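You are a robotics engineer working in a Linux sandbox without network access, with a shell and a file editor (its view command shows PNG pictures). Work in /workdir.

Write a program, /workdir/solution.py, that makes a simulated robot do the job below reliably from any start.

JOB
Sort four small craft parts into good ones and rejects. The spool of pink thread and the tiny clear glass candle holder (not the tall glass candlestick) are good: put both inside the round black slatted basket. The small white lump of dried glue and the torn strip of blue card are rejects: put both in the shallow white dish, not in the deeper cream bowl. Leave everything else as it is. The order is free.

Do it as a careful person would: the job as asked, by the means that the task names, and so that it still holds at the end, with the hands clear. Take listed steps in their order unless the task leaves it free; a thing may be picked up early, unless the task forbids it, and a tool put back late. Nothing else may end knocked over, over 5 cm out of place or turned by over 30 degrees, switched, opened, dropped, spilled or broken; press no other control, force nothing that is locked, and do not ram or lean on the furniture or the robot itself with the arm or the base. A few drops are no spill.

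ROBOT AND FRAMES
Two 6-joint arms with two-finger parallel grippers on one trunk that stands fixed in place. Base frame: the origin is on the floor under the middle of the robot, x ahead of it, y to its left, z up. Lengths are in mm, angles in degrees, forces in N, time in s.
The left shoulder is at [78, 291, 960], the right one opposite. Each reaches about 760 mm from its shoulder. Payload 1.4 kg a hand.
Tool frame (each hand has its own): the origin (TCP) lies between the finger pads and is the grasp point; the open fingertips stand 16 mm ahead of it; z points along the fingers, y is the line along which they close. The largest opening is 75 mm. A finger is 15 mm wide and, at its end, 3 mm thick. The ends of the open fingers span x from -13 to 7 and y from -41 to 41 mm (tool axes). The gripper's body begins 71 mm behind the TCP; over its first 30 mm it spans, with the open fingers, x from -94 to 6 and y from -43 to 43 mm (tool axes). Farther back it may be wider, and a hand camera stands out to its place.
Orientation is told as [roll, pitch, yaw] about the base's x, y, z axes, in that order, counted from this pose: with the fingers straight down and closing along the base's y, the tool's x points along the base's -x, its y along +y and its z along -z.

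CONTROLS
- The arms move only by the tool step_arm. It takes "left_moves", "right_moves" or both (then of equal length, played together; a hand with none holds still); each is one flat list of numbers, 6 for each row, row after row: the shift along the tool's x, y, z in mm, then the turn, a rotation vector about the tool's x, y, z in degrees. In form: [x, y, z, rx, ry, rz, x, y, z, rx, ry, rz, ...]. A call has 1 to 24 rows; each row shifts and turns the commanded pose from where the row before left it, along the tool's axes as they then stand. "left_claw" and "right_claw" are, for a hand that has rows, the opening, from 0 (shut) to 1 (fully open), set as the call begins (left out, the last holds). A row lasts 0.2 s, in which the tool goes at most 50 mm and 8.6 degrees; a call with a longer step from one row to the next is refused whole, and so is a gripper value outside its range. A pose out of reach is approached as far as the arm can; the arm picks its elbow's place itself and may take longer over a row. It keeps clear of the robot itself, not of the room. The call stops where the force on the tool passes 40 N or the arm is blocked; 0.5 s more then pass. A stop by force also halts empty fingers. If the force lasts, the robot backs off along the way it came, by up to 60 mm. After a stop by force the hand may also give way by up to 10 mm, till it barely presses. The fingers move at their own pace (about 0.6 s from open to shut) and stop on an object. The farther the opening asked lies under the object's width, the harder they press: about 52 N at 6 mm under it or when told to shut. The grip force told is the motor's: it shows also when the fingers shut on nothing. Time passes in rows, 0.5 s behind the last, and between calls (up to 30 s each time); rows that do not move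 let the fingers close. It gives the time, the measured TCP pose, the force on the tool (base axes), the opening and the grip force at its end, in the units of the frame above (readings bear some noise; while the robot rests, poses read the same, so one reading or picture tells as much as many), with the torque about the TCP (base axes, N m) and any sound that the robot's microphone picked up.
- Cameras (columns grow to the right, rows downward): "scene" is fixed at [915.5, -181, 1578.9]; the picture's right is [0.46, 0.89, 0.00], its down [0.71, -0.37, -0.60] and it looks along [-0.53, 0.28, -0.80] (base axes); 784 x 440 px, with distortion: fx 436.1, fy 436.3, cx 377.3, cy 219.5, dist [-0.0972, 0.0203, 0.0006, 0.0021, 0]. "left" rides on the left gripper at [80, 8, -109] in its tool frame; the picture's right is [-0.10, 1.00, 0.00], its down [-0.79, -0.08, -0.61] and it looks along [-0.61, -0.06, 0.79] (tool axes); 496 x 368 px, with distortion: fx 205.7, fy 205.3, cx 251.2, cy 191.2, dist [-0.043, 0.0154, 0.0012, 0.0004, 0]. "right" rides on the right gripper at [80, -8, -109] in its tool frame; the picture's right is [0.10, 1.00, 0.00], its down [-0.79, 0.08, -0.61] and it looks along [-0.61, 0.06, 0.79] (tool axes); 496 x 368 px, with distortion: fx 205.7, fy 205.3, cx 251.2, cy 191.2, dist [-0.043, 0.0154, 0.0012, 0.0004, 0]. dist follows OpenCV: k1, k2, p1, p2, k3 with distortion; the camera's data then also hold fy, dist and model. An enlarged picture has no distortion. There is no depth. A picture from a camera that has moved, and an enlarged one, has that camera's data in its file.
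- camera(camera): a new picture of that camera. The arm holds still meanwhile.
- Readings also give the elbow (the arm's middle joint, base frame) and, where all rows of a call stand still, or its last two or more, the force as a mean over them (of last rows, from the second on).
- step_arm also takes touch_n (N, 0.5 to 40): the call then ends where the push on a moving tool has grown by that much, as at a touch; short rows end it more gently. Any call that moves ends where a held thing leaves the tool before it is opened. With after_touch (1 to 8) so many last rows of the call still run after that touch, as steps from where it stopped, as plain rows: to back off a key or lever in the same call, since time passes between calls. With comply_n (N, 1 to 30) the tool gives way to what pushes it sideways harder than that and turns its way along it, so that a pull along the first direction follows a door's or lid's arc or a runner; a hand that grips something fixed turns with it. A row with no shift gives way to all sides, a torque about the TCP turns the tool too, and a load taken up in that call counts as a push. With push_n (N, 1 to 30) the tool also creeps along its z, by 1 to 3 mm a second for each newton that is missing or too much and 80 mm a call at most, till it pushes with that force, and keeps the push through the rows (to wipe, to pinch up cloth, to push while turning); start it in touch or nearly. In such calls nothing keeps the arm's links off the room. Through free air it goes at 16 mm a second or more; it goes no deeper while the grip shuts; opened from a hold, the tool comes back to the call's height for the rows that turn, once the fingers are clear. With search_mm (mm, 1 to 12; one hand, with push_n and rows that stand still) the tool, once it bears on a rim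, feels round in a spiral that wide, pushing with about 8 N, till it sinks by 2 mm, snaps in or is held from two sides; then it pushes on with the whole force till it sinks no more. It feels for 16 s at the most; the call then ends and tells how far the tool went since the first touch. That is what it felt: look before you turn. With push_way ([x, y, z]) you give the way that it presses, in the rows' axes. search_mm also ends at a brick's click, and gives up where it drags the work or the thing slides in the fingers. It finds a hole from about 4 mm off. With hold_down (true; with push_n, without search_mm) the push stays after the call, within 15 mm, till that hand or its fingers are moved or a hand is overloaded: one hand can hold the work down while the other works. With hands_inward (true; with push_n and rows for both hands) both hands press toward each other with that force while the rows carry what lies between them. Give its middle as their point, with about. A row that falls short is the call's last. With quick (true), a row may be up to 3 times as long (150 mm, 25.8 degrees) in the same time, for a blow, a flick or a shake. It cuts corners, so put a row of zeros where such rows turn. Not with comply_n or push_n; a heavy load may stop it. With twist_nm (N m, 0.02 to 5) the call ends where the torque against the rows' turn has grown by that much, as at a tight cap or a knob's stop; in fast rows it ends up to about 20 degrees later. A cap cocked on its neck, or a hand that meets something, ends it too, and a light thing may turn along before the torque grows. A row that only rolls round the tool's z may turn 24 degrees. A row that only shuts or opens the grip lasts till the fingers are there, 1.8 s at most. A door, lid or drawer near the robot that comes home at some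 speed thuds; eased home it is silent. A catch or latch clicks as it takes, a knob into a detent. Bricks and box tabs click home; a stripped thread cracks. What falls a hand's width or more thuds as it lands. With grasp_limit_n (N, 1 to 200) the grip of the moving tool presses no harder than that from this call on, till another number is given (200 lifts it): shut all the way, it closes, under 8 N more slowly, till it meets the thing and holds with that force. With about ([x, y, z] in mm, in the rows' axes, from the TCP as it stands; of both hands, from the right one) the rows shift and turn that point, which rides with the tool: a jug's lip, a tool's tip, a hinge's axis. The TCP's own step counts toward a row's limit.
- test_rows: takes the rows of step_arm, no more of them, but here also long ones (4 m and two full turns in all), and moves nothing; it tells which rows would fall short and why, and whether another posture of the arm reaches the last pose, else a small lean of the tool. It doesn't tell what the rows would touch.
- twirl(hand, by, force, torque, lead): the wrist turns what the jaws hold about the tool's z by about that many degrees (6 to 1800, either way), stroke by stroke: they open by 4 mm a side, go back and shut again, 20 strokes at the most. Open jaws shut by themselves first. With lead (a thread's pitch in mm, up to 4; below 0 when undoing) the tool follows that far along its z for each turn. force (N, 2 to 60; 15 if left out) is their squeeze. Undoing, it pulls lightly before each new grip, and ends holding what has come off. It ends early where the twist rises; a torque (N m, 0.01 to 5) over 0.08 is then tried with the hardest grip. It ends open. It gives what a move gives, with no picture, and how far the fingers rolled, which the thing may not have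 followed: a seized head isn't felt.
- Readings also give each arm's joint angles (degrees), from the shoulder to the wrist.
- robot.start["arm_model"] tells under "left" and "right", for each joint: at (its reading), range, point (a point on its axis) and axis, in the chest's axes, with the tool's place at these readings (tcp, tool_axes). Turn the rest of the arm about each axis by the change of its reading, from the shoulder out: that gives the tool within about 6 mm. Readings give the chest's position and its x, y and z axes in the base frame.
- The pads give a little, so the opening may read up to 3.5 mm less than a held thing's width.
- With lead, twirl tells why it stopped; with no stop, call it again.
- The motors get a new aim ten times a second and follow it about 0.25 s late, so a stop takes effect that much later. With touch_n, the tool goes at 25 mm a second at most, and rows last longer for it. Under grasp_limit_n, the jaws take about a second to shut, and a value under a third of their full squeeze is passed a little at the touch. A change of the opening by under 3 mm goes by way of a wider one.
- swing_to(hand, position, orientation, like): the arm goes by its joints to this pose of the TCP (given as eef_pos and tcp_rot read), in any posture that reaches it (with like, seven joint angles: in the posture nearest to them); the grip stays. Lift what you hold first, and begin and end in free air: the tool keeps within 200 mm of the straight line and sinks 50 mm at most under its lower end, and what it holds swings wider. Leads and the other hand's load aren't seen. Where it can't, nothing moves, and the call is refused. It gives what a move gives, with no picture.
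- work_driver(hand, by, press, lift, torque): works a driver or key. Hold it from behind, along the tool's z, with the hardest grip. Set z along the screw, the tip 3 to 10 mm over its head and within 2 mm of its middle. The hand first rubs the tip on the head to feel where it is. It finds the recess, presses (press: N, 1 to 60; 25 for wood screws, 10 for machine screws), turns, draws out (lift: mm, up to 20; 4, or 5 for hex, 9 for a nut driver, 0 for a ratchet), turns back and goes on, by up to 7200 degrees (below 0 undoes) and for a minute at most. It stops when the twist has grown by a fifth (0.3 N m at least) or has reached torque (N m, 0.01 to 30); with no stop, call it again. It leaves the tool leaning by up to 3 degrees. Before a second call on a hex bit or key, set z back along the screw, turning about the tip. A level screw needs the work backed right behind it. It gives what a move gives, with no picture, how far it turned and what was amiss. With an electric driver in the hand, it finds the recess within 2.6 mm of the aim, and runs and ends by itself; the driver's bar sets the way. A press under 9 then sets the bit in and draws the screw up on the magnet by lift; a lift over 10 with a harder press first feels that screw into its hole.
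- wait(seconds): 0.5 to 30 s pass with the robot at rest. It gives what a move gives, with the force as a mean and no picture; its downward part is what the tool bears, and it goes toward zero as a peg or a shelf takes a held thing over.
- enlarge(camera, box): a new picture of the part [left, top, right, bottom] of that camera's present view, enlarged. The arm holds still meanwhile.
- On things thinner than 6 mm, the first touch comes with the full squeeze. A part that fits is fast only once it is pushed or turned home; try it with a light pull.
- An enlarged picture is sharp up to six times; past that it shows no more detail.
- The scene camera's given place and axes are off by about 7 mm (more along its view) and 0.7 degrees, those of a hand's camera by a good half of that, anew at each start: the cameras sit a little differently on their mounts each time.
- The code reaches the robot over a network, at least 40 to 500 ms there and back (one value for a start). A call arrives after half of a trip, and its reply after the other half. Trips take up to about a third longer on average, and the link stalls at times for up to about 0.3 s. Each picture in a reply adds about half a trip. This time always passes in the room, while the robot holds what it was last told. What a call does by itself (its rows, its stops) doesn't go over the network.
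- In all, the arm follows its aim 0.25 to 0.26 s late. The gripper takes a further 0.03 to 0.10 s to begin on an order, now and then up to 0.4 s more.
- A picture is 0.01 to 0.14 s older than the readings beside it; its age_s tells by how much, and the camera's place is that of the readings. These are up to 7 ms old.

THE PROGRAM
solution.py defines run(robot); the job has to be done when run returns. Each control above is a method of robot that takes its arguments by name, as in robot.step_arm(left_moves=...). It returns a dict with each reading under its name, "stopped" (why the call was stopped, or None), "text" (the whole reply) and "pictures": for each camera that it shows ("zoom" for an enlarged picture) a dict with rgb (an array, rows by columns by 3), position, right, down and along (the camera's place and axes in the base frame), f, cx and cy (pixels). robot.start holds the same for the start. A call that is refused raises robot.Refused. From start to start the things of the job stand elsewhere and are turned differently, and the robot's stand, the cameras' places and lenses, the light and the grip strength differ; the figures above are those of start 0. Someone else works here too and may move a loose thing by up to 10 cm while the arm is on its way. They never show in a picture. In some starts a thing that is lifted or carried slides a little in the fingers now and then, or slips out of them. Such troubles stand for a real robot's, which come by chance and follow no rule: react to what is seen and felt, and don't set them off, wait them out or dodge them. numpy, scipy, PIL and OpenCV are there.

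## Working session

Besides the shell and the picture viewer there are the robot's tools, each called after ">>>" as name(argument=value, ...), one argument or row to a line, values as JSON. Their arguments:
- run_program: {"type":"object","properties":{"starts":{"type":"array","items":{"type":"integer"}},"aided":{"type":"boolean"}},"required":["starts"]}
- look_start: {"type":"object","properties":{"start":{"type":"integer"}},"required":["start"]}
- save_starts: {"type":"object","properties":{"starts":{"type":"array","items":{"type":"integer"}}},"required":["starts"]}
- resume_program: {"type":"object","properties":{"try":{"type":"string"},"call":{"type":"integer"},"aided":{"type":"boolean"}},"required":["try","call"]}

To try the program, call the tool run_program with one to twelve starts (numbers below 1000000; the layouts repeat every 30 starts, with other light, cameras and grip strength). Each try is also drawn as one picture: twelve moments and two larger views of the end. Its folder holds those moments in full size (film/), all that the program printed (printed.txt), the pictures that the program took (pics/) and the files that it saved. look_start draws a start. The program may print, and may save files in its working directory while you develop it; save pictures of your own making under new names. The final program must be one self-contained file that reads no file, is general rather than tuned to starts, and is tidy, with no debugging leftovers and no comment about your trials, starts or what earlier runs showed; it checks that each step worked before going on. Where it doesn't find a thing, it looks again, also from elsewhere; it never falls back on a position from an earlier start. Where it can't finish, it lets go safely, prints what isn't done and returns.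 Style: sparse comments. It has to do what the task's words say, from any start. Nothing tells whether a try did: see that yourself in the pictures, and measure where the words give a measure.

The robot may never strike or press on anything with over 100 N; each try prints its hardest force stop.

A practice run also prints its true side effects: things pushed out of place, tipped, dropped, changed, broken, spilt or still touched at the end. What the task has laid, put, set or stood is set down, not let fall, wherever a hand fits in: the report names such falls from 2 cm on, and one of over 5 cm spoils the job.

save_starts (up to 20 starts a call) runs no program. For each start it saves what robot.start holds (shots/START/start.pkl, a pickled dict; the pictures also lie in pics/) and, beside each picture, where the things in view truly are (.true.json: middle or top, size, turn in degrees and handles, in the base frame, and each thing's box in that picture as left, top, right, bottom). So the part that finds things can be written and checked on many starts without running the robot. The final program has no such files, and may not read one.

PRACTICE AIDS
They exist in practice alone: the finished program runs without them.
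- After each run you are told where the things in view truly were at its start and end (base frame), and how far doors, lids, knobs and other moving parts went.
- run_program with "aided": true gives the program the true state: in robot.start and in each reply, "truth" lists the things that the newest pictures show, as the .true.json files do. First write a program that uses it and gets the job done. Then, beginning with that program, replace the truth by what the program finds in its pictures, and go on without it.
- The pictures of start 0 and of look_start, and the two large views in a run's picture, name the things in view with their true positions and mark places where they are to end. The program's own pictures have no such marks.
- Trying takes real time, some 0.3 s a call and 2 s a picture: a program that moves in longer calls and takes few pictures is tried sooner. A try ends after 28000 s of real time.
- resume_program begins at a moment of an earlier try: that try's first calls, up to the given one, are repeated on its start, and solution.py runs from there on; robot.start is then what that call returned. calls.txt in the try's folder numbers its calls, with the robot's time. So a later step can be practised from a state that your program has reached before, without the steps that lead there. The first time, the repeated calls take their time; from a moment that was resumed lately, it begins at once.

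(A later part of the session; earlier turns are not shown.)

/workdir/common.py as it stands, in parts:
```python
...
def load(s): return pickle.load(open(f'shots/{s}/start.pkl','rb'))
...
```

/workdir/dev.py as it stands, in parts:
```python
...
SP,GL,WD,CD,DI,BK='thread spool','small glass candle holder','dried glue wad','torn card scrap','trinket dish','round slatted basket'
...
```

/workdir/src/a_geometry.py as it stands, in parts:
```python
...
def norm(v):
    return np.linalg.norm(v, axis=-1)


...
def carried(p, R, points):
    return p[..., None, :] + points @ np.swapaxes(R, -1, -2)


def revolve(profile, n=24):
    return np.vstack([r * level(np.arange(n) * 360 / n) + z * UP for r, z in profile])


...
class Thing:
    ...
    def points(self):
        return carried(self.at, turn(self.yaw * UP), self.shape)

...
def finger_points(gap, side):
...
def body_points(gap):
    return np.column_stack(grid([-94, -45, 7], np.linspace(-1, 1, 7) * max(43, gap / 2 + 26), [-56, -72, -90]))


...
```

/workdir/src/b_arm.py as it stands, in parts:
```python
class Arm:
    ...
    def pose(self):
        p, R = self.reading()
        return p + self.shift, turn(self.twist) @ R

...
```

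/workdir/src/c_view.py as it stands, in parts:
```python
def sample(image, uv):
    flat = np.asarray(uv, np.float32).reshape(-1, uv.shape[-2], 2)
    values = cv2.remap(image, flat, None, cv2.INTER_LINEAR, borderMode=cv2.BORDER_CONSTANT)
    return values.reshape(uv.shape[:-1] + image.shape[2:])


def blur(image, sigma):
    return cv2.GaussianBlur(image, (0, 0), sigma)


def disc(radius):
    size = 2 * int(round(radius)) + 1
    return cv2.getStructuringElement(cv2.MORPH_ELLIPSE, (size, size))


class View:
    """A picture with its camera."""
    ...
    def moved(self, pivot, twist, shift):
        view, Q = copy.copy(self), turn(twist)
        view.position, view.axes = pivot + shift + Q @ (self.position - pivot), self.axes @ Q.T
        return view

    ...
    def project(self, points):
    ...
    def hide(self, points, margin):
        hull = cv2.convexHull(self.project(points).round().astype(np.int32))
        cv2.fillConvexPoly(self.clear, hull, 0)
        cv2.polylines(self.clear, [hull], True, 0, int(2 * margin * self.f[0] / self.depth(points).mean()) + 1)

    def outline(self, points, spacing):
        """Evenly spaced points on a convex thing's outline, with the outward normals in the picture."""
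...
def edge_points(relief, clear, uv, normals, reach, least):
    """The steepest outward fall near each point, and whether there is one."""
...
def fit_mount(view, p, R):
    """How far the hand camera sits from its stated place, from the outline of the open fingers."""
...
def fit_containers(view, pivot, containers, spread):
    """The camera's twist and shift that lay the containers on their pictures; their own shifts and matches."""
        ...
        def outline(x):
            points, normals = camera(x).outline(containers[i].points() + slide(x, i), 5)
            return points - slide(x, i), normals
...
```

```bash
cd /workdir && cat src/b_arm.py src/c_view.py
```

```text
class Arm:
    """One arm. Poses are given in the frame of the map; `shift` and `twist` lead there from the readings."""

    def __init__(self, robot, side):
        self.robot, self.side, self.state = robot, side, robot.start
        foot = robot.start["arm_model"][side]["point"][0]
        self.base = np.array(robot.start["chest position"]) + [foot[0], foot[1], 0]
        self.shift, self.twist = np.zeros(3), np.zeros(3)
        self.aim = self.reading()

    def reading(self):
        R = Rotation.from_euler("xyz", self.state[self.side + "_tcp_rot"], degrees=True).as_matrix()
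        return np.array(self.state[self.side + "_eef_pos"], float), R @ DOWN

    def pose(self):
        p, R = self.reading()
        return p + self.shift, turn(self.twist) @ R

    @property
    def gap(self):
        return self.state[self.side + "_finger_gap"]

    def as_read(self, p, R):
        return p - self.shift, turn(-self.twist) @ R

    def joints(self, p, R):
        """Swing, shoulder, elbow bend, wrist tilt, yaw and roll for a pose as read, and the arm's stretch."""
        x, y, z = R[..., 0], R[..., 1], R[..., 2]
        w = p - HAND_OFFSET * x - HAND * z - self.base
        swing = bearing(w)
        out, left = level(swing), level(swing + 90)
        tilt = np.arctan2((z * out).sum(-1), -z[..., 2])
        yaw = np.arcsin(np.clip((z * left).sum(-1), -1, 1))
        back = -np.cos(tilt)[..., None] * out - np.sin(tilt)[..., None] * UP
        roll = np.arctan2((y * back).sum(-1), (x * back).sum(-1))
        r = norm(w[..., :2]) - SHOULDER_OFFSET - WRIST * np.sin(tilt)
        h = w[..., 2] + WRIST * np.cos(tilt)
        stretch = np.hypot(r, h)
        bend = np.arccos(np.clip((stretch ** 2 - UPPER_ARM ** 2 - FOREARM ** 2) / (2 * UPPER_ARM * FOREARM), -1, 1))
        shoulder = np.arctan2(r, h) - np.arctan2(FOREARM * np.sin(bend), UPPER_ARM + FOREARM * np.cos(bend))
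        return np.stack([swing, *np.degrees([shoulder, bend, tilt, yaw, roll])], -1), stretch

    def forward(self, q):
        swing, shoulder, bend, tilt, yaw, roll = q
        a, b, c = np.radians([shoulder, shoulder + bend, 180 - tilt])
        r = SHOULDER_OFFSET + UPPER_ARM * np.sin(a) + FOREARM * np.sin(b) + WRIST * np.sin(c)
        h = UPPER_ARM * np.cos(a) + FOREARM * np.cos(b) + WRIST * np.cos(c)
        R = Rotation.from_euler("ZYX", [swing, -tilt, yaw], degrees=True).as_matrix() @ turn(roll * UP) @ DOWN
        return self.base + r * level(swing) + h * UP + R @ [HAND_OFFSET, 0, HAND], R

    def reaches(self, p, R, slack=3.0):
        q, stretch = self.joints(*self.as_read(p, R))
        pitch = 180 - ELBOW_ZERO - q[..., 1] - q[..., 2] - q[..., 3]
        return ((stretch < 515.5 - slack) & (q[..., 2] < 150) & (np.abs(pitch) < 87 - slack)
                & (np.abs(q[..., 4]) < 80) & (np.abs(q[..., 5]) < 117 - slack))

    def above(self, p, R, height):
        """The pose so much higher, tilted outward as far as the reach demands."""
        p = p + height * UP
        axis = level(bearing(p - self.base) - 90)
        for extra in np.arange(0, 40, 1.5):
            if self.reaches(p, turn(extra * axis) @ R):
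                return p, turn(extra * axis) @ R
        while not self.reaches(p, R) and norm((p - self.base)[:2]) > 300:
            p = p - 5 * level(bearing(p - self.base))
        return p, R

    @staticmethod
    def line(start, end, pace):
        (p0, R0), (p1, R1) = start, end
        w = rotvec(R1 @ R0.T)
        n = int(max(norm(p1 - p0) / pace, norm(w) / 6)) + 1
        return [(p0 + (p1 - p0) * t, turn(w * t) @ R0) for t in np.arange(1, n + 1) / n]

    def arc(self, start, end, pace):
        q0, q1 = (self.joints(*self.as_read(*pose))[0] for pose in (start, end))
        n = int(1.3 * len(self.line(start, end, pace))) + 1
        poses = [self.forward(q0 + (q1 - q0) * t) for t in np.arange(1, n + 1) / n]
        return [(p + self.shift, turn(self.twist) @ R) for p, R in poses]

    def step(self, rows, **options):
        self.state = self.robot.step_arm(**{self.side + "_moves": [float(v) for v in rows]}, **options)
        p, R = self.reading()
        lag, twist = self.aim[0] - p, rotvec(self.aim[1] @ R.T)
        if self.state["stopped"] or norm(lag) > 14:
            self.aim = p, R
        elif norm(twist) > 1.5:
            self.aim = self.aim[0], turn(twist * 1.5 / norm(twist)) @ R
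        return not self.state["stopped"]

    def play(self, path, **options):
        """Runs through the poses; false where the arm was stopped."""
        targets = [self.as_read(*pose) for pose in path]
        while targets:
            rows = []
            while targets and len(rows) < 24 * 6:
                piece = self.line(self.aim, targets[0], 45)
                (p0, R0), self.aim = self.aim, piece[0]
                rows += [*(R0.T @ (self.aim[0] - p0)), *rotvec(R0.T @ self.aim[1])]
                if len(piece) == 1:
                    targets.pop(0)
            if not self.step(rows, **options):
                return False
        return True

    def commanded(self):
        return self.aim[0] + self.shift, turn(self.twist) @ self.aim[1]

    def move(self, p, R, pace=20, **options):
        return self.play(self.line(self.commanded(), (p, R), pace), **options)

    def settle(self, p, R, tolerance=1.5, tries=3):
        """Makes up for what the soft joints leave of the way."""
        for _ in range(tries):
            now, aim = self.pose(), self.commanded()
            miss = p - now[0]
            if norm(miss) < tolerance or norm(aim[0] + miss - p) > 13:
                break
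            target = aim[0] + miss, turn(rotvec(R @ now[1].T)) @ aim[1]
            while not self.reaches(*target, slack=0) and norm(target[0] - p) < 15:
                target = target[0] - level(bearing(p - self.base)), target[1]
            if not self.move(*target):
                break
        return norm(p - self.pose()[0])

    def grip(self, gap, rows=1, **options):
        self.step([0] * 6 * rows, **{self.side + "_claw": float(np.clip(gap / FULL_GAP, 0, 1))}, **options)

    def park(self):
        q = self.joints(*self.reading())[0]
        outward = np.sign(self.base[1])
        tucked = [(self.base + 195 * level(a) + 35 * UP, attitude(a, 5)) for a in (q[0], 25 * outward)]
        self.play(self.arc(self.pose(), tucked[0], 35) + self.arc(*tucked, 35))


def sample(image, uv):
    flat = np.asarray(uv, np.float32).reshape(-1, uv.shape[-2], 2)
    values = cv2.remap(image, flat, None, cv2.INTER_LINEAR, borderMode=cv2.BORDER_CONSTANT)
    return values.reshape(uv.shape[:-1] + image.shape[2:])


def blur(image, sigma):
    return cv2.GaussianBlur(image, (0, 0), sigma)


def disc(radius):
    size = 2 * int(round(radius)) + 1
    return cv2.getStructuringElement(cv2.MORPH_ELLIPSE, (size, size))


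class View:
    """A picture with its camera."""

    def __init__(self, picture):
        self.rgb = np.asarray(picture["rgb"])
        self.position = np.array(picture["position"], float)
        self.axes = np.array([picture["right"], picture["down"], picture["along"]], float)
        self.f = np.array([picture["f"], picture.get("fy", picture["f"])])
        self.centre = np.array([picture["cx"], picture["cy"]])
        self.dist = picture.get("dist", np.zeros(5))
        self.size = np.array(self.rgb.shape[1::-1])
        self.clear = np.zeros(self.rgb.shape[:2], np.float32)
        self.clear[4:-4, 4:-4] = 1

    def moved(self, pivot, twist, shift):
        view, Q = copy.copy(self), turn(twist)
        view.position, view.axes = pivot + shift + Q @ (self.position - pivot), self.axes @ Q.T
        return view

    def depth(self, points):
        return (points - self.position) @ self.axes[2]

    def project(self, points):
        d = (points - self.position) @ self.axes.T
        x, y = (np.clip(d[..., i] / np.maximum(d[..., 2], 1e-3), -4, 4) for i in (0, 1))
        k1, k2, p1, p2, _ = self.dist
        r2 = x * x + y * y
        k = 1 + r2 * (k1 + r2 * k2)
        u = x * k + 2 * p1 * x * y + p2 * (r2 + 2 * x * x)
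        v = y * k + 2 * p2 * x * y + p1 * (r2 + 2 * y * y)
        return np.stack([u, v], -1) * self.f + self.centre

    def hide(self, points, margin):
        hull = cv2.convexHull(self.project(points).round().astype(np.int32))
        cv2.fillConvexPoly(self.clear, hull, 0)
        cv2.polylines(self.clear, [hull], True, 0, int(2 * margin * self.f[0] / self.depth(points).mean()) + 1)

    def outline(self, points, spacing):
        """Evenly spaced points on a convex thing's outline, with the outward normals in the picture."""
        points = points[self.depth(points) > 15]
        if len(points) < 10:
            return np.zeros((0, 3)), np.zeros((0, 2))
        uv = self.project(points)
        ring = cv2.convexHull(uv.astype(np.float32), returnPoints=False)[:, 0]
        ring = np.append(ring, ring[0])
        run = np.concatenate([[0], np.cumsum(norm(np.diff(points[ring], axis=0)))])
        at = np.arange(0, run[-1], spacing)
        here, ahead = (np.column_stack([np.interp(s, run, c) for c in points[ring].T]) for s in (at, at + 0.5))
        tangent = self.project(ahead) - self.project(here)
        normals = tangent[:, ::-1] * [1, -1] / (norm(tangent)[:, None] + 1e-9)
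        return here, normals * np.sign(np.median(((self.project(here) - uv.mean(0)) * normals).sum(1)))

    def relief(self, kind, distance):
        """A picture in which that container is higher than its surroundings."""
        red = np.log(blur(self.rgb[..., 0].astype(np.float32), 0.7) + 12)
        if kind == "dish":
            return red
        return cv2.morphologyEx(-red, cv2.MORPH_CLOSE, disc(min(5 * self.f[0] / distance, 16)))


def edge_points(relief, clear, uv, normals, reach, least):
    """The steepest outward fall near each point, and whether there is one."""
    offsets = np.arange(-reach, reach + 0.01, 0.25)
    line = uv[:, None] + offsets[:, None] * normals[:, None]
    fall = sample(relief, line - normals[:, None]) - sample(relief, line + normals[:, None])
    fall *= sample(clear, line) > 0.99
    best = (fall * (1 - 0.4 * (offsets / reach) ** 2)).argmax(1)
    rows = np.arange(len(uv))
    return line[rows, best], (fall[rows, best] > least) & (best > 0) & (best < len(offsets) - 1)


def jacobian(function, x):
    base = function(x)
    return np.stack([(function(x + 0.05 * e) - base) / 0.05 for e in np.eye(len(x))], -1)


def align(outlines, place, spread, clear, least=0.12):
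    """Finds the parameters with which `place(x, i, points)` lays outline i on the edges of its relief.

    Each outline is (function of x giving points and normals, relief). Gives x and each outline's match.
    """
    rng = np.random.default_rng(0)
    x = np.zeros(len(spread))
    for scale, width in ((1.2, 3.0), (0.6, 2.5), (0.35, 1.5), (0.2, 1.0)):
        trials = rng.normal(size=(2500, len(x))) * spread * scale * rng.uniform(0.3, 1, (2500, 1))
        trials[0] = 0
        score = -0.15 * (((x + trials) / spread) ** 2).sum(1)
        for i, (curve, relief) in enumerate(outlines):
            points, normals = curve(x)
            if len(points):
                uv = place(x, i, points) + np.einsum("nij,tj->tni", jacobian(lambda y: place(y, i, points), x), trials)
                soft, step = blur(relief, width), 1.3 * width * normals
                fall = np.clip(sample(soft, uv - step) - sample(soft, uv + step), -least, 3 * least) - least
                score += (fall * (sample(clear, uv) > 0.99)).sum(1) / (3 * least)
        x = x + trials[score.argmax()]
    match = np.zeros(len(outlines))
    for reach in (5, 4, 3, 2.5, 2.5):
        found = []
        for i, (curve, relief) in enumerate(outlines):
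            points, normals = curve(x)
            seen = sample(clear, place(x, i, points)) > 0.99 if len(points) else np.zeros(0, bool)
            match[i] = 0
            if seen.sum() >= 12:
                points, normals = points[seen], normals[seen]
                uv = place(x, i, points)
                edges, good = edge_points(relief, clear, uv, normals, reach, least)
                match[i] = (good & (norm(edges - uv) < 1.6)).mean()
                if good.mean() > 0.4:
                    found.append((i, points[good], normals[good], edges[good]))
        if not found:
            break

        def misfit(y):
            gaps = np.concatenate([((place(y, i, P) - edges) * n).sum(1) for i, P, n, edges in found])
            return np.concatenate([np.sign(gaps) * np.sqrt(np.log1p((gaps / (0.3 * reach)) ** 2)), y / spread])

        x = least_squares(misfit, x, max_nfev=15).x
    return x, match


def fit_mount(view, p, R):
    """How far the hand camera sits from its stated place, from the outline of the open fingers."""
    outer = np.array([(7, 40.3, 15), (7, 42.5, 3), (7, 44.7, -10), (7, 57.2, -40)])
    inner = np.array([(-7.5, 38, 15), (-18, 38, 3), (-26, 38, -10)])
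    relief = -np.log(blur(view.rgb[..., 0].astype(np.float32), 0.6) + 12)

    def place(x, _, points):
        return view.project(carried(p, R, points - x))

    def finger(side):
        points, normals = [[7.2, 39 * side, 16]], [[0, -1]]
        for edge, outward in ((outer, side), (inner, -side)):
            edge = edge * [1, side, 1]
            for a, b in zip(edge, edge[1:]):
                du, dv = np.diff(place(0, 0, np.array([a, b])), axis=0)[0]
                points += [a + (b - a) * t for t in np.arange(0.06, 1, 0.125)]
                normals += [np.array([dv, -du]) / np.hypot(du, dv) * np.sign(dv) * outward] * 8
        return lambda x: (np.array(points), np.array(normals))

    x, match = align([(finger(side), relief) for side in (-1, 1)], place, np.full(3, 4.0), view.clear, 0.07)
    return x, match.min()


def fit_containers(view, pivot, containers, spread):
    """The camera's twist and shift that lay the containers on their pictures; their own shifts and matches."""
    def camera(x):
        return view.moved(pivot, x[:3], x[3:6])

    def slide(x, i):
        return np.append(x[6 + 2 * i:8 + 2 * i], 0)

    def place(x, i, points):
        return camera(x).project(points + slide(x, i))

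    def curve(i):
        def outline(x):
            points, normals = camera(x).outline(containers[i].points() + slide(x, i), 5)
            return points - slide(x, i), normals
        return outline

    outlines = [(curve(i), view.relief(c.kind, norm(c.at - view.position))) for i, c in enumerate(containers)]
    x, match = align(outlines, place, np.asarray(spread, float), view.clear)
    return x[:3], x[3:6], [slide(x, i) for i in range(len(containers))], match
```

```bash
cd /workdir && cat dev.py common.py t_fit.py solution.py
```

```text
import numpy as np, pickle, time
from scipy.spatial.transform import Rotation as Rot
np.set_printoptions(precision=1,suppress=True,linewidth=200)
R0=np.diag([-1.,1,-1])
def pose(r,h):
    return np.array(r[h+'_eef_pos'],float), Rot.from_euler('xyz',r[h+'_tcp_rot'],degrees=True).as_matrix()@R0
def orient(az,tilt,roll=0):
    return Rot.from_euler('z',az,degrees=True).as_matrix()@Rot.from_euler('y',-tilt,degrees=True).as_matrix()@Rot.from_euler('z',roll,degrees=True).as_matrix()@R0
def azim(p,h='right'):
    return np.degrees(np.arctan2(p[1]+(300 if h=='right' else -300),p[0]-60))
class Dev:
    def __init__(s,robot):
        s.robot=robot;s.last=robot.start;s.log=[];s.T={}
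        s.cmd={h:pose(robot.start,h) for h in('left','right')}
        s.rec('start',robot.start)
    def rec(s,tag,r):
        if 'right_eef_pos' in r: s.last=r
        for t in r.get('truth',[]): s.T[t['name']]=t
        d={k:(v if k!='pictures' else {c:dict(p) for c,p in v.items()}) for k,v in r.items()}
        d['state']={k:v for k,v in s.last.items() if k not in('pictures','truth','text')}
        d['cmd']=dict(s.cmd)
        s.log.append((tag,d));return r
    def save(s): pickle.dump(s.log,open('log.pkl','wb'))
    def go(s,h,p,R,v=30,hold=0,quiet=False,**kw):
        p=np.array(p,float)
        p0,Ra=s.cmd[h]
        w=Rot.from_matrix(Ra.T@R).as_rotvec(degrees=True)
        n=int(max(1,np.ceil(np.linalg.norm(p-p0)/v),np.ceil(np.linalg.norm(w)/7)))
        n=min(n,24-hold)
        rows=[];Rc=Ra
        for i in range(n):
            rows+=list(Rc.T@(p-p0)/n)+list(w/n)
            Rc=Rc@Rot.from_rotvec(w/n,degrees=True).as_matrix()
        rows+=[0]*(6*hold)
        r=s.robot.step_arm(**{h+'_moves':[float(x) for x in rows]},**kw)
        s.cmd[h]=(p,R) if not r['stopped'] else pose(r,h)
        s.rec('go',r)
        p1,R1=pose(r,h)
        if not quiet: print('go',n,p,'err',p1-p,Rot.from_matrix(R1@R.T).as_rotvec(degrees=True),r['stopped'],'F',r[h+'_wrist_force'],'q',r[h+'_joint angles'],'gap',r[h+'_finger_gap'],r[h+'_grip_force'],'t',r['time'])
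        return r
    def claw(s,h,v,n=1,**kw):
        r=s.rec('claw',s.robot.step_arm(**{h+'_moves':[0]*(6*n),h+'_claw':v},**kw))
        print('claw',v,r[h+'_finger_gap'],r[h+'_grip_force'],r['stopped'],r['time']);return r
    def cam(s,c,tag='cam'): return s.rec(tag,s.robot.camera(camera=c))
    def zoom(s,c,box,tag='zoom'): return s.rec(tag+':'+c,s.robot.enlarge(camera=c,box=[int(b) for b in box]))
    def c(s,n): return np.array(s.T[n]['centre'],float)
SP,GL,WD,CD,DI,BK='thread spool','small glass candle holder','dried glue wad','torn card scrap','trinket dish','round slatted basket'
import cv2
def proj(p,X):
    X=np.atleast_2d(np.array(X,float))
    R=np.array([p['right'],p['down'],p['along']])
    K=np.array([[p['f'],0,p['cx']],[0,p.get('fy',p['f']),p['cy']],[0,0,1]])
    Y=(X-p['position'])@R.T
    return cv2.projectPoints(Y,np.zeros(3),np.zeros(3),K,np.array(p.get('dist',np.zeros(5)),float))[0][:,0]
def zoom_at(d,c,X,w,pic=None,tag='zoom'):
    pic=pic or d.robot.start['pictures'][c]
    u=proj(pic,X)[0];H,W=pic['rgb'].shape[:2];hh=w*H/W
    u=np.clip(u,[w/2,hh/2],[W-w/2,H-hh/2])
    return d.zoom(c,[u[0]-w/2,u[1]-hh/2,u[0]+w/2,u[1]+hh/2],tag)
UP=np.array([0,0,1.])
def ik(p,R,h='right'):
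    base=np.array([60,-300 if h=='right' else 300,960.])
    x,y,z=R.T
    W=p-44*x-166.7*z-base
    az=np.arctan2(W[1],W[0]);er=np.array([np.cos(az),np.sin(az),0]);et=np.cross(UP,er)
    yaw=np.arcsin(z@et);th=np.arctan2(z@er,-z[2])
    r=W@er-20-73.8*np.sin(th);u=W[2]+73.8*np.cos(th)
    a=-(np.cos(th)*er+np.sin(th)*UP)
    roll=np.arctan2(-y@a,x@a)
    d=np.hypot(r,u)
    c=(d*d-264**2-252.2**2)/(2*264*252.2)
    b=np.arccos(np.clip(c,-1,1))
    q2=np.arctan2(r,u)-np.arctan2(252.2*np.sin(b),264+252.2*np.cos(b))
    q=np.degrees([az,q2,b,np.pi-th-q2-b,yaw,roll])+[0,0,13.78,-13.78,0,0]
    return q,d
def ok(p,R,h='right'):
    q,d=ik(p,R,h)
    return d<514 and abs(q[3])<85 and abs(q[4])<85 and abs(q[5])<115 and q[2]<170
import pickle,cv2,numpy as np,json
from scipy.spatial.transform import Rotation as Rot
np.set_printoptions(precision=1,suppress=True,linewidth=160)
def load(s): return pickle.load(open(f'shots/{s}/start.pkl','rb'))
def truth(s,c): return {t['name']:t for t in json.load(open(f'shots/{s}/pics/000_{c}.true.json'))['things']}
def proj(p,X):
    X=np.atleast_2d(np.array(X,float))
    R=np.array([p['right'],p['down'],p['along']])
    K=np.array([[p['f'],0,p['cx']],[0,p.get('fy',p['f']),p['cy']],[0,0,1]])
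    Y=(X-p['position'])@R.T
    return cv2.projectPoints(Y,np.zeros(3),np.zeros(3),K,np.array(p.get('dist',np.zeros(5)),float))[0][:,0]
import pickle,time,sys
exec(open('src/a_geometry.py').read()+open('src/b_arm.py').read()+open('src/c_view.py').read())
from dev import pose,DI,BK
from common import load
np.set_printoptions(precision=1,suppress=True,linewidth=200)
for run in ['007_start3','007_start6','007_start1']:
    log=pickle.load(open(f'runs/{run}/log.pkl','rb'));T={t['name']:t for t in log[0][1]['truth']}
    C=[Thing('dish',T[DI]['centre']),Thing('basket',T[BK]['centre'])]
    print(run);tiles=[]
    for tag,d in log:
        if 'right' in d['pictures']:
            p,R=pose(d['state'],'right');v=View(d['pictures']['right'])
            t=time.time();m,mm=fit_mount(v,p,R)
            v.position=v.position+R@m
            for s in(-1,1): v.hide(carried(p,R,finger_points(75,s)),2)
            v.hide(carried(p,R,body_points(75)),2)
            tw,sh,sl,ma=fit_containers(v,p,C,[3,3,3,8,8,6,2,2,2,2])
            print('mount',m,'%.2f'%mm,'twist(tool)',R.T@tw,'shift',sh,'slide',sl[0][:2],sl[1][:2],ma.round(2)*100,'%.1fs'%(time.time()-t))
            w=v.moved(p,tw,sh);im=(v.rgb[...,::-1]*(.6+.4*v.clear[...,None])).astype(np.uint8).copy()
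            for c,s in zip(C,sl):
                for u in w.project(w.outline(c.points()+s,5)[0]): cv2.circle(im,tuple(u.round().astype(int)),0,(0,255,0),-1)
            tiles.append(im[:240])
    cv2.imwrite(f'v/f{run[-1]}.png',np.vstack([np.hstack(tiles[i:i+3]) for i in range(0,12,3)]))
import sys; sys.path.insert(0,'/workdir')
from dev import *
def run(robot):
    d=Dev(robot);h='right'
    rng=np.random.default_rng(int(d.c(SP)[0]))
    d.go('left',[260,330,1010],orient(0,10),quiet=True)
    mid=(d.c(SP)+d.c(DI)+d.c(BK)+d.c(GL)+d.c(CD))/5
    n=0
    while n<14:
        tilt=rng.uniform(0,45);roll=rng.choice([0,0,1])*rng.uniform(-70,70)
        p=mid+[rng.uniform(-100,100),rng.uniform(-80,60),0];p[2]=rng.uniform(885,940)
        R=orient(azim(p)+roll,tilt)
        if not ok(p,R): continue
        p0,Ra=d.cmd[h]
        d.go(h,p,R,quiet=True)
        if np.linalg.norm(pose(d.last,h)[0]-p)>12: print('short');d.cmd[h]=pose(d.last,h)
        d.cam(h);n+=1
    d.save()
```

View /workdir/v/f3.png

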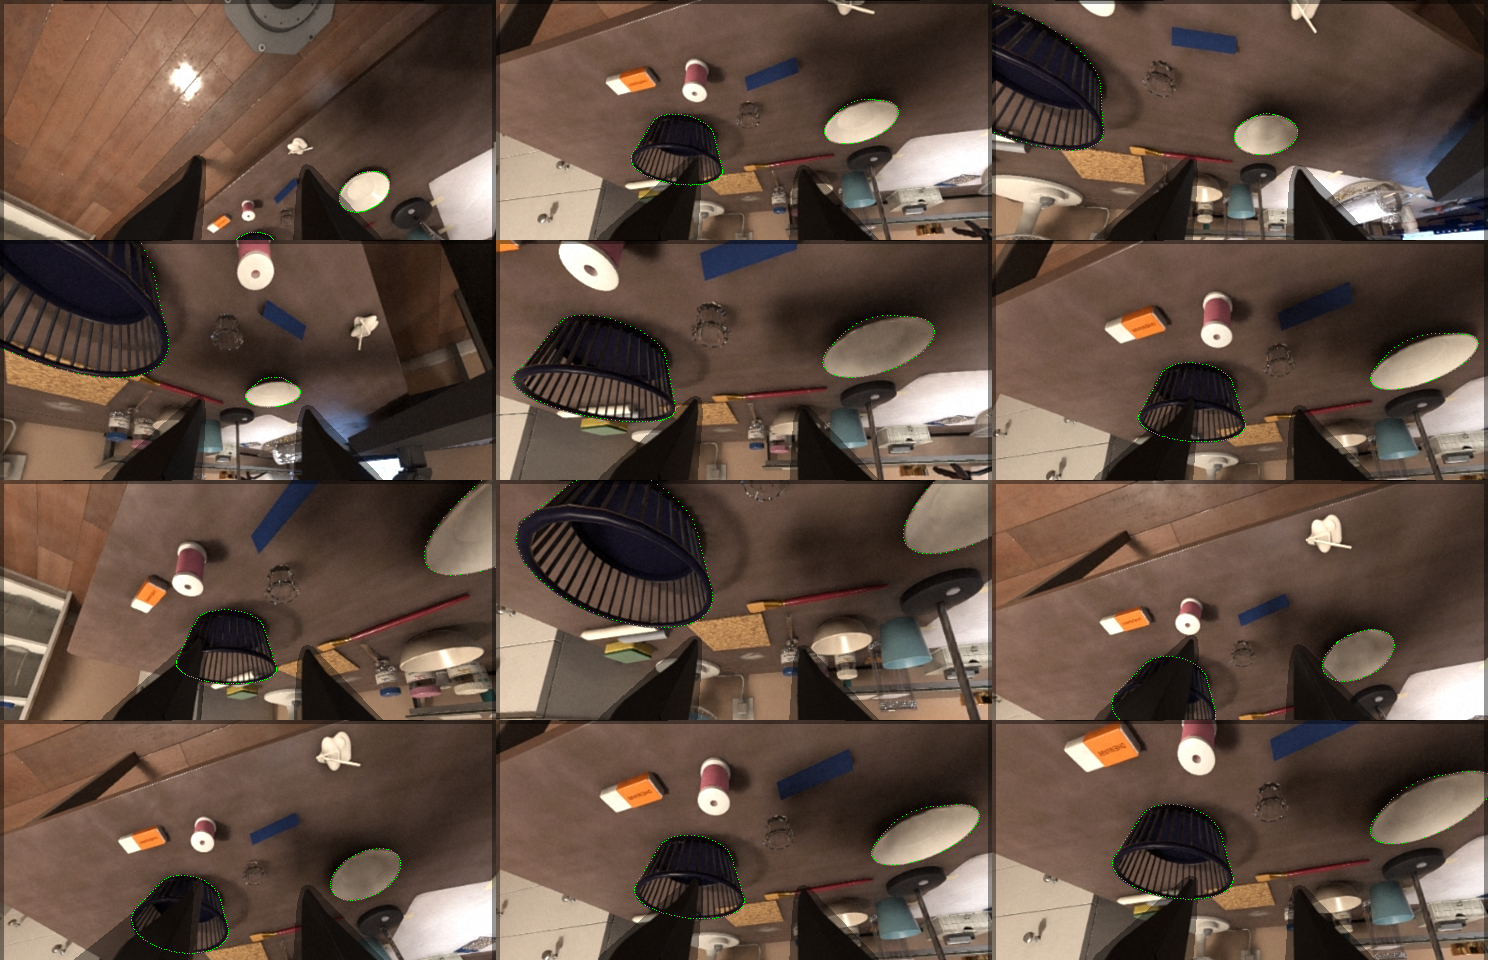

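View /workdir/start0/pics/000_scene.png

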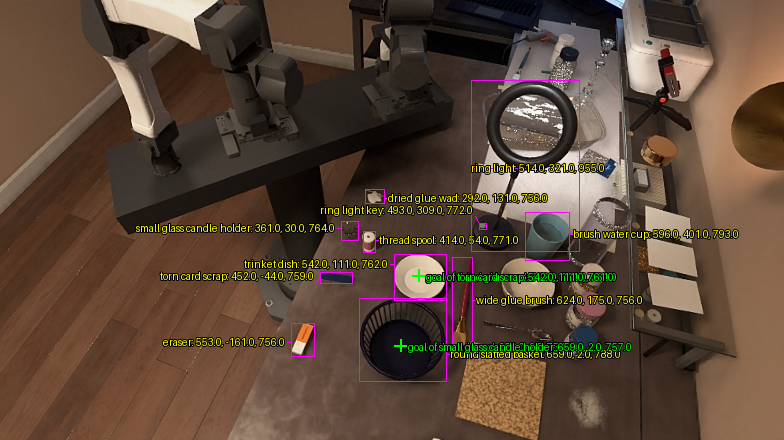

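```bash
cd /workdir && python3 t_fit.py 2>&1 | head -50; cat shots/0/pics/000_scene.true.json | python3 -c "
import json,sys
for t in json.load(sys.stdin)['things']: print(t)"
```

```text
007_start3
mount [-0.1 -2.3 -3.2] 0.88 twist(tool) [-1.9  3.7  3.4] shift [-1.4  3.4  2.3] slide [ 0.3 -1.1] [-0.2  0.9] [100. 100.] 0.2s
mount [ 0.6 -2.  -3.1] 0.98 twist(tool) [-2.   1.8  2.4] shift [-13.7  -2.4  -0.1] slide [-1.4  1.8] [ 2.3 -1.6] [ 95. 100.] 0.2s
mount [ 0.8 -1.8 -2.6] 1.00 twist(tool) [-2.   1.   3.4] shift [-11.6  -5.2   2.7] slide [-1.3  1.8] [ 2.1 -1.5] [100.  92.] 0.2s
mount [ 1.  -1.9 -3.4] 0.93 twist(tool) [-4.2 -1.6  4.7] shift [-13.2  -9.   -6.9] slide [-1.1  1.2] [ 1.9 -0.6] [82. 94.] 0.2s
mount [-0.  -2.4 -3.1] 1.00 twist(tool) [-2.4  2.1  2.2] shift [-8.2 -9.6 -4.2] slide [-1.7  2.6] [ 2.2 -2. ] [99. 97.] 0.2s
mount [ 0.1 -2.  -2.6] 0.83 twist(tool) [-2.4  1.7  2.3] shift [-12.1  -6.4   0.1] slide [-1.7  2.2] [ 2.4 -1.8] [ 96. 100.] 0.2s
mount [-0.1 -2.5 -2. ] 0.73 twist(tool) [-0.6  3.   1.7] shift [-8.9 -5.3 -3.4] slide [-2.3  2.8] [ 2.8 -2.5] [100. 100.] 0.2s
mount [ 0.6 -2.2 -3.3] 0.98 twist(tool) [-2.6  1.8  1.7] shift [-7.  -7.1 -2.2] slide [-1.4  1.9] [ 1.8 -1.5] [100.  90.] 0.2s
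mount [ 0.8 -2.4 -4.1] 0.44 twist(tool) [-2.6  2.2  3.1] shift [-9.  -2.3  3. ] slide [-1.4  1.4] [ 2.  -1.3] [100.  98.] 0.2s
mount [-7.5  3.1 11.9] 0.44 twist(tool) [-2.1  1.6  3. ] shift [-20.2 -10.4  15.7] slide [-1.2  1.6] [ 2.5 -0.9] [100.  96.] 0.2s
mount [ 0.1 -2.5 -3.2] 0.88 twist(tool) [-2.5  1.9  2.2] shift [-11.1  -6.1   0.1] slide [-2.   2.3] [ 2.7 -1.9] [ 97. 100.] 0.2s
mount [ 0.1 -2.  -3.2] 0.95 twist(tool) [-2.2  1.8  2.4] shift [-9.3 -8.9 -0.1] slide [-1.6  2.3] [ 2.1 -1.7] [100. 100.] 0.2s
mount [ 0.5 -1.7 -4.2] 0.98 twist(tool) [-4.2  1.4  3.5] shift [ -6.4 -10.1  -6.2] slide [-0.9  1.6] [ 1.3 -0.9] [100.  79.] 0.2s
mount [ 0.1 -2.1 -2.3] 0.95 twist(tool) [-1.   2.9  3.1] shift [-9.9 -1.5 -1.5] slide [-0.  0.] [0.6 0.1] [ 0. 99.] 0.1s
mount [-0.1 -2.4 -3.1] 0.95 twist(tool) [-1.5  2.6  3.2] shift [-4.7 -4.  -2.9] slide [ 0. -0.] [0.3 0.3] [ 0. 93.] 0.2s
007_start6
mount [-3.5 -0.1  3.8] 0.76 twist(tool) [2.1 1.2 1.7] shift [ 0.6 -0.7  0.1] slide [ 0.4 -0.5] [-0.4  0.6] [100. 100.] 0.1s
mount [-3.9  0.1  3.9] 0.98 twist(tool) [ 3.  -2.1  0. ] shift [-9.8 -1.5  1.1] slide [-1.7  0.9] [ 2.4 -0.8] [100. 100.] 0.2s
mount [-3.5 -0.3  5. ] 0.98 twist(tool) [ 0.8  1.6 -0.1] shift [-6.  -6.1  2.2] slide [-1.4  1.3] [ 1.8 -0.9] [100.  87.] 0.2s
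mount [-3.3 -0.9  3.8] 0.68 twist(tool) [2.7 1.4 1.4] shift [-8.4 -4.3 -4.3] slide [-1.5  1.1] [ 2.  -0.8] [100. 100.] 0.2s
mount [-3.2  0.2  3.7] 0.66 twist(tool) [ 3.5 -1.4  1. ] shift [-8.1  1.4 -0.1] slide [-1.4  0.4] [ 1.9 -0.5] [100. 100.] 0.2s
mount [-3.5 -0.5  4.2] 0.98 twist(tool) [2.1 1.6 0.3] shift [-8.9 -3.3 -4.2] slide [-1.7  0.6] [ 2.3 -0.4] [100.  97.] 0.2s
mount [-3.4  0.   3.3] 0.44 twist(tool) [3.  0.9 0.6] shift [-6.7 -1.4  7.3] slide [-1.6  0.5] [ 2.  -0.5] [100.  99.] 0.2s
mount [-2.8 -1.   3.5] 0.93 twist(tool) [-1.9  2.   1.4] shift [ 0.1 -6.7 -1.2] slide [-1.   1.1] [ 1.  -0.7] [100.  74.] 0.2s
mount [-3.2 -0.5  4. ] 0.95 twist(tool) [1.6 2.4 0.3] shift [-6.8 -3.4  1.2] slide [-1.3  1.1] [ 1.8 -0.9] [100.  98.] 0.2s
mount [-3.4 -0.5  4.5] 1.00 twist(tool) [-0.2  2.4 -0.3] shift [-3.5 -6.9  2. ] slide [-2.2  1.5] [ 2.4 -1. ] [100.  88.] 0.2s
mount [-4.  -0.1  4.8] 1.00 twist(tool) [ 3.6 -0.2 -0.6] shift [-5.9 -2.3 -4.1] slide [-2.7  1.4] [ 3.1 -1.3] [100. 100.] 0.2s
mount [-3.7 -0.5  4.7] 1.00 twist(tool) [2.  1.4 0.2] shift [-8.4 -3.5  0.3] slide [-1.5  0.1] [2.  0.1] [100.  94.] 0.2s
mount [-2.9 -1.3  3.3] 0.95 twist(tool) [-1.1  2.7  1.1] shift [-1.1 -6.6 -2.7] slide [-0.6  1.1] [ 0.7 -0.7] [100.  72.] 0.2s
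mount [-3.8 -0.8  4.6] 1.00 twist(tool) [1.7 1.5 0.7] shift [-10.5  -3.6  -3.1] slide [-1.   0.5] [ 1.7 -0.3] [92. 93.] 0.2s
mount [-3.5 -0.4  3.7] 0.98 twist(tool) [3.1 0.4 2.2] shift [-12.7  -0.6   2.5] slide [-2.   0.5] [ 2.8 -0.5] [100.  95.] 0.2s
007_start1
mount [-2.3  2.4  4.7] 0.44 twist(tool) [-2.3  3.   2.2] shift [ 7.2  7.3 -1.3] slide [-0.4 -0.5] [0. 0.] [92.  0.] 0.1s
mount [-2.5  1.7  6.5] 0.98 twist(tool) [2.9 3.9 2.3] shift [-5.9 -4.3 -7.4] slide [-1.9  1.2] [ 2.3 -0.9] [100.  99.] 0.2s
mount [-2.6  1.5  6.9] 0.95 twist(tool) [2.8 4.  2.2] shift [-7.3 -2.7 -6.8] slide [-1.9  1.1] [ 2.3 -0.9] [100. 100.] 0.2s
mount [-2.9  1.6  6.5] 0.54 twist(tool) [3.5 3.8 3. ] shift [-6.7 -3.1 -2.3] slide [-1.8  1. ] [ 2.2 -0.8] [100.  95.] 0.2s
mount [-2.7  1.8  6.2] 0.98 twist(tool) [2.4 3.8 2.7] shift [-8.4 -4.1 -6.9] slide [-1.8  1.1] [ 2.3 -0.8] [100. 100.] 0.2s
mount [-2.2  2.6  5.6] 0.98 twist(tool) [3.7 0.3 1. ] shift [-8.3 -4.5  1.1] slide [-1.   1.1] [ 1.5 -0.8] [ 94. 100.] 0.2s
mount [ 10.8  -7.  -16.1] 0.51 twist(tool) [3.2 5.  2.7] shift [ 12.6   7.1 -16.4] slide [-1.9 -0.4] [ 1.1 -0.1] [100.  84.] 0.2s
mount [-2.3  2.1  5.6] 0.73 twist(tool) [2.4 2.5 2.7] shift [-6.3 -3.3 -2.2] slide [-1.3  0.6] [ 1.7 -0.4] [100.  94.] 0.2s
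mount [-3.4  1.6  4.2] 0.76 twist(tool) [3.3 3.  3.1] shift [-8.5 -4.7 -6. ] slide [-1.8  1. ] [ 2.3 -0.7] [100.  99.] 0.2s
mount [-3.8  2.6  4.5] 0.80 twist(tool) [2.2 3.2 2.8] shift [-9.3 -3.7 -1.6] slide [-1.2 -0. ] [1.8 0.3] [100. 100.] 0.2s
mount [-2.8  2.   6. ] 0.76 twist(tool) [3.5 2.3 1.8] shift [-8.7 -0.9  6.6] slide [-1.5  0.5] [ 2.  -0.4] [96. 96.] 0.2s
mount [-2.6  2.1  5.9] 1.00 twist(tool) [0.6 3.9 1.6] shift [-5.1 -7.  -2.2] slide [-1.4  1.6] [ 1.7 -1.2] [100.  97.] 0.2s
mount [-2.8  1.   7. ] 0.98 twist(tool) [2.3 3.7 2.1] shift [-6.3 -5.7 -7.7] slide [-1.9  0.8] [ 2.3 -0.5] [ 99. 100.] 0.2s
mount [-2.3  2.3  6. ] 1.00 twist(tool) [2.2 3.2 2.2] shift [-8.3 -3.2 -1.2] slide [-1.7  0.3] [ 2.2 -0.1] [97. 97.] 0.2s
mount [-2.2  1.5  5.4] 0.93 twist(tool) [2.4 3.1 3.3] shift [-8.  -3.7 -1.2] slide [-1.  -0.3] [1.5 0.5] [100.  98.] 0.2s
{'name': 'thread spool', 'centre': [414.0, 54.0, 771.0], 'size': [28.0, 28.0, 43.0], 'yaw': 78.0, 'tilt': 0, 'foot_top_z': [750.0, 793.0], 'box': [363, 231, 375, 252]}
{'name': 'round slatted basket', 'centre': [659.0, 2.0, 788.0], 'size': [161.0, 161.0, 76.0], 'yaw': -45.0, 'tilt': 0, 'foot_top_z': [750.0, 826.0], 'box': [359, 298, 446, 381]}
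{'name': 'small glass candle holder', 'centre': [361.0, 30.0, 764.0], 'size': [32.0, 30.0, 28.0], 'yaw': 104.0, 'tilt': 0, 'foot_top_z': [750.0, 778.0], 'box': [341, 221, 358, 240]}
{'name': 'dried glue wad', 'centre': [292.0, 131.0, 756.0], 'size': [34.0, 40.0, 20.0], 'yaw': -29.0, 'tilt': 19, 'foot_top_z': [738.0, 774.0], 'box': [365, 189, 384, 203]}
{'name': 'trinket dish', 'centre': [542.0, 111.0, 762.0], 'size': [110.0, 110.0, 24.0], 'yaw': -141.0, 'tilt': 0, 'foot_top_z': [750.0, 774.0], 'box': [394, 254, 446, 300]}
{'name': 'torn card scrap', 'centre': [452.0, -44.0, 759.0], 'size': [69.0, 18.0, 18.0], 'yaw': 53.0, 'tilt': 0, 'foot_top_z': [750.0, 767.0], 'box': [320, 272, 352, 283]}
{'name': 'ring light', 'centre': [514.0, 321.0, 955.0], 'size': [109.0, 158.0, 411.0], 'yaw': -45.0, 'tilt': 0, 'foot_top_z': [750.0, 1161.0], 'box': [471, 80, 579, 251]}
{'name': 'ring light key', 'centre': [493.0, 309.0, 772.0], 'handles': [[493.0, 309.0, 774.0]], 'moves': 'slides', 'axis': [0.0, 0.0, -1.0], 'now': -0.0, 'shut_open': [0.0, 2.0], 'box': [479, 223, 486, 229]}
{'name': 'eraser', 'centre': [553.0, -161.0, 756.0], 'size': [62.0, 22.0, 12.0], 'yaw': -45.0, 'tilt': 0, 'foot_top_z': [750.0, 762.0], 'box': [291, 323, 314, 356]}
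{'name': 'wide glue brush', 'centre': [624.0, 175.0, 756.0], 'size': [212.0, 27.0, 12.0], 'yaw': -41.0, 'tilt': 0, 'foot_top_z': [750.0, 762.0], 'box': [452, 257, 472, 347]}
{'name': 'brush water cup', 'centre': [596.0, 401.0, 793.0], 'size': [80.0, 78.0, 85.0], 'yaw': -45.0, 'tilt': 0, 'foot_top_z': [750.0, 835.0], 'box': [525, 212, 569, 260]}
```

```bash
cd /workdir && cat > t_shape.py <<'EOF'
import pickle,time,sys
exec(open('src/a_geometry.py').read()+open('src/b_arm.py').read()+open('src/c_view.py').read())
from dev import pose,DI,BK
np.set_printoptions(precision=2,suppress=True,linewidth=200)
mode=sys.argv[1]
def relief(self,kind,distance):
    red=blur(self.rgb[...,0].astype(np.float32),0.7)
    red={'log':np.log(red+12),'lin':red/70,'sq':(red/255)**2.2*8,'sqrt':np.sqrt(red)/4.5}[mode]
    if kind=='dish': return red
    return cv2.morphologyEx(-red, cv2.MORPH_CLOSE, disc(min(5 * self.f[0] / distance, 16)))
def shapes(s):
    return [revolve([(33+s[0], 0), (55+s[1], 22.6+s[2]), (54.3+s[1], 24+s[2])], 72),
      revolve([(60+s[3], 0), (61.5+s[3], 13), (79.5+s[4], 71+s[5]), (80+s[4], 73+s[5]), (79+s[4], 75.2+s[5]), (77+s[4], 76+s[5])], 72)]
data=[]
for run in ['007_start3','007_start6','007_start1']:
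    log=pickle.load(open(f'runs/{run}/log.pkl','rb'));T={t['name']:t for t in log[0][1]['truth']}
    C=[Thing('dish',T[DI]['centre']),Thing('basket',T[BK]['centre'])]
    ms=[]
    for tag,d in log:
        if 'right' in d['pictures']:
            p,R=pose(d['state'],'right');m,mm=fit_mount(View(d['pictures']['right']),p,R)
            if mm>.7: ms.append(m)
    m=np.median(ms,0)
    for tag,d in log[1:]:
        if 'right' in d['pictures']:
            p,R=pose(d['state'],'right');v=View(d['pictures']['right']);v.position=v.position+R@m
            for s in(-1,1): v.hide(carried(p,R,finger_points(75,s)),2)
            v.hide(carried(p,R,body_points(75)),2)
            tw,sh,sl,ma=fit_containers(v,p,C,[3,3,3,8,8,6,2,2,2,2])
            if ma.min()<.85: continue
            w=v.moved(p,tw,sh);E=[]
            for c,s in zip(C,sl):
                P,n=w.outline(c.points()+s,4);uv=w.project(P);seen=sample(v.clear,uv)>.99
                e,g=edge_points(relief(v,c.kind,norm(c.at-v.position)),v.clear,uv,n,2.5,.1);g&=seen
                E.append((P[g]-s-c.at,n[g],e[g]))
            data.append((v,p,R,C,E,np.r_[tw,sh]))
print(len(data))
def defo(P,i,s):
    r=np.hypot(P[:,0],P[:,1]);top=P[:,2]/[23,73][i];top=np.clip(top,0,1)
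    dr=s[3*i]*(1-top)+s[3*i+1]*top
    return P+np.c_[P[:,:2]/r[:,None]*dr[:,None],top*s[3*i+2]]
def res1(x,s,D):
    v,p,R,C,E,_=D;w=v.moved(p,x[:3],x[3:6])
    return np.concatenate([((w.project(defo(P,i,s)+C[i].at)*(1)-e+s[6:8])*n).sum(1) for i,(P,n,e) in enumerate(E)])
from scipy.sparse import lil_matrix
N=[len(res1(D[5],np.zeros(8),D)) for D in data]
S=lil_matrix((sum(N)+2,8+6*len(data)));S[:,:8]=1;k=0
for j,n in enumerate(N): S[k:k+n,8+6*j:14+6*j]=1;k+=n
x0=np.concatenate([np.zeros(8)]+[D[5] for D in data])
r=least_squares(lambda x:np.concatenate([res1(x[8+6*j:14+6*j],x[:8],D) for j,D in enumerate(data)]+[x[6:8]*100]),x0,jac_sparsity=S,loss='soft_l1',f_scale=.4,x_scale='jac',max_nfev=60)
print(mode,r.x[:8],'rms',np.median(np.abs(r.fun)))
X=r.x[8:].reshape(-1,6)
print('mean shift',X[:,3:].mean(0),X[:,3:].std(0))
if len(sys.argv)>2:
  for x,D in zip(X,data): print(D[2].T@x[:3],x[3:],D[1],D[2][:,2])
EOF
python3 t_shape.py log; python3 t_shape.py lin v;  python3 t_shape.py sq
```

```text
36
log [-0.66 -0.19  0.11 -0.82 -2.8  -3.1   0.   -0.  ] rms 0.2061671216787137
mean shift [-1.72 -4.46 -4.71] [1.83 2.54 3.37]
36
lin [-2.98 -0.68  1.16 -0.72 -2.33 -2.15  0.   -0.  ] rms 0.18737942793690265
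mean shift [-1.86 -4.35 -4.29] [1.81 2.52 3.32]
[-3.32  2.12  2.15] [-5.76 -4.81 -3.53] [451.6 -99.1 940.6] [ 0.5   0.25 -0.83]
[-3.47  0.93  3.32] [-4.59 -7.94 -0.11] [449.2 -32.7 941.2] [ 0.24  0.45 -0.86]
[-3.26  2.36  2.24] [ -2.72 -10.06  -6.36] [510.1 -15.8 885.3] [ 0.55  0.35 -0.76]
[-3.54  2.18  2.12] [-4.25 -5.8  -4.13] [ 510.1 -106.8  892.1] [ 0.51  0.22 -0.83]
[-1.26  3.32  1.9 ] [-2.01 -6.21 -8.22] [507.8 -55.7 888.5] [ 0.6  -0.04 -0.8 ]
[-3.4   2.67  1.97] [-2.29 -7.   -5.67] [593.8 -20.1 917.4] [ 0.56  0.29 -0.77]
[-3.41  2.64  2.73] [-3.39 -3.47  1.06] [470.8 -88.7 905.6] [ 0.16  0.08 -0.98]
[-3.52  2.77  2.52] [-3.04 -3.3  -0.05] [477.3 -91.3 934.2] [ 0.21  0.1  -0.97]
[-3.59  2.29  2.16] [-4.05 -5.92 -4.35] [516.9 -97.4 900.1] [ 0.5   0.22 -0.84]
[-3.23  2.19  2.43] [-2.99 -8.49 -4.2 ] [532.7 -76.1 911.5] [ 0.54  0.25 -0.8 ]
[ 2.43 -0.65 -0.03] [ 0.53 -5.36 -2.16] [405.9 -52.7 934.4] [ 0.46 -0.29 -0.84]
[0.94 2.16 0.72] [-2.48 -2.34 -4.28] [586.1 -52.1 904.9] [ 0.5   0.23 -0.83]
[1.47 1.81 1.34] [-1.71 -5.31 -5.81] [432.5 -37.7 892.4] [ 0.42  0.3  -0.86]
[2.82 0.25 0.54] [-0.98 -1.67 -0.95] [439.8 -37.  942. ] [ 0.22 -0.07 -0.97]
[1.14 2.08 0.8 ] [-2.7  -3.2  -7.03] [474.7 -33.8 928.7] [ 0.56  0.35 -0.75]
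[1.86 1.63 0.67] [-1.68 -0.74  1.07] [ 511.8 -113.6  892.6] [ 0.23  0.   -0.97]
[0.56 2.43 0.67] [-1.98 -1.8  -4.47] [529.6 -94.3 893.8] [ 0.58  0.27 -0.77]
[0.66 2.38 0.67] [-1.74 -1.52 -5.3 ] [576.4 -75.7 935.8] [ 0.64  0.28 -0.72]
[ 2.4   0.71 -0.47] [ 2.37 -6.3  -5.27] [400.3  -9.3 927.6] [ 0.65 -0.05 -0.75]
[1.03 2.31 0.75] [-1.7  -2.65 -3.82] [523.  -65.1 932.5] [ 0.53  0.26 -0.8 ]
[0.6  2.12 0.73] [-3.   -2.77 -5.56] [ 461.6 -124.   903.2] [ 0.6   0.27 -0.75]
[2.   1.25 1.96] [-4.82 -0.57  0.13] [ 404.1 -103.8  917. ] [ 0.17  0.07 -0.98]
[1.7  4.16 2.71] [ 0.87 -6.62 -9.77] [508.8 -55.3 925.4] [ 0.61  0.33 -0.72]
[1.67 4.14 2.59] [-0.36 -4.84 -9.86] [505.8 -59.2 925.8] [ 0.59  0.32 -0.74]
[1.95 4.19 2.91] [ 0.57 -6.78 -4.06] [482.  -62.5 920.6] [ 0.38  0.19 -0.9 ]
[1.39 4.08 3.08] [-1.88 -4.4  -9.78] [521.9 -88.  918.9] [ 0.56  0.33 -0.76]
[3.45 1.08 1.27] [ 0.51 -4.93 -4.53] [ 493.  -136.7  923.2] [ 0.5  -0.28 -0.82]
[2.45 4.05 3.06] [ 1.92 -7.54 -3.4 ] [456.8 -54.2 904.1] [ 0.31  0.14 -0.94]
[2.63 4.27 3.34] [-2.03 -0.15  2.49] [ 466.7 -117.5  936.9] [ 0.17  0.07 -0.98]
[1.81 3.93 3.11] [-0.66 -6.89 -5.87] [526.2 -82.1 915.5] [ 0.4   0.18 -0.9 ]
[1.32 3.99 2.83] [-3.17 -1.77 -2.52] [ 527.2 -183.   884.2] [ 0.33  0.08 -0.94]
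[2.79 3.4  2.12] [-1.53 -0.79 -0.22] [ 551.6 -183.   926.6] [ 0.34 -0.06 -0.94]
[0.84 4.13 2.42] [-2.08 -2.07 -8.97] [ 634.8 -185.6  918. ] [ 0.63  0.12 -0.77]
[1.52 4.24 2.67] [  0.28  -6.98 -10.65] [564.  -56.9 915.4] [ 0.62  0.3  -0.73]
[1.37 4.05 2.78] [-2.24 -2.12 -6.43] [ 586.2 -161.4  942.2] [ 0.58  0.16 -0.8 ]
[1.58 4.18 3.25] [-2.18 -3.52 -2.03] [ 524.1 -172.7  911.7] [ 0.35  0.1  -0.93]
36
sq [-5.45 -1.2   2.49 -0.79 -1.89 -0.83 -0.   -0.  ] rms 0.19322879729166492
mean shift [-1.76 -4.6  -3.63] [1.78 2.39 3.29]
```

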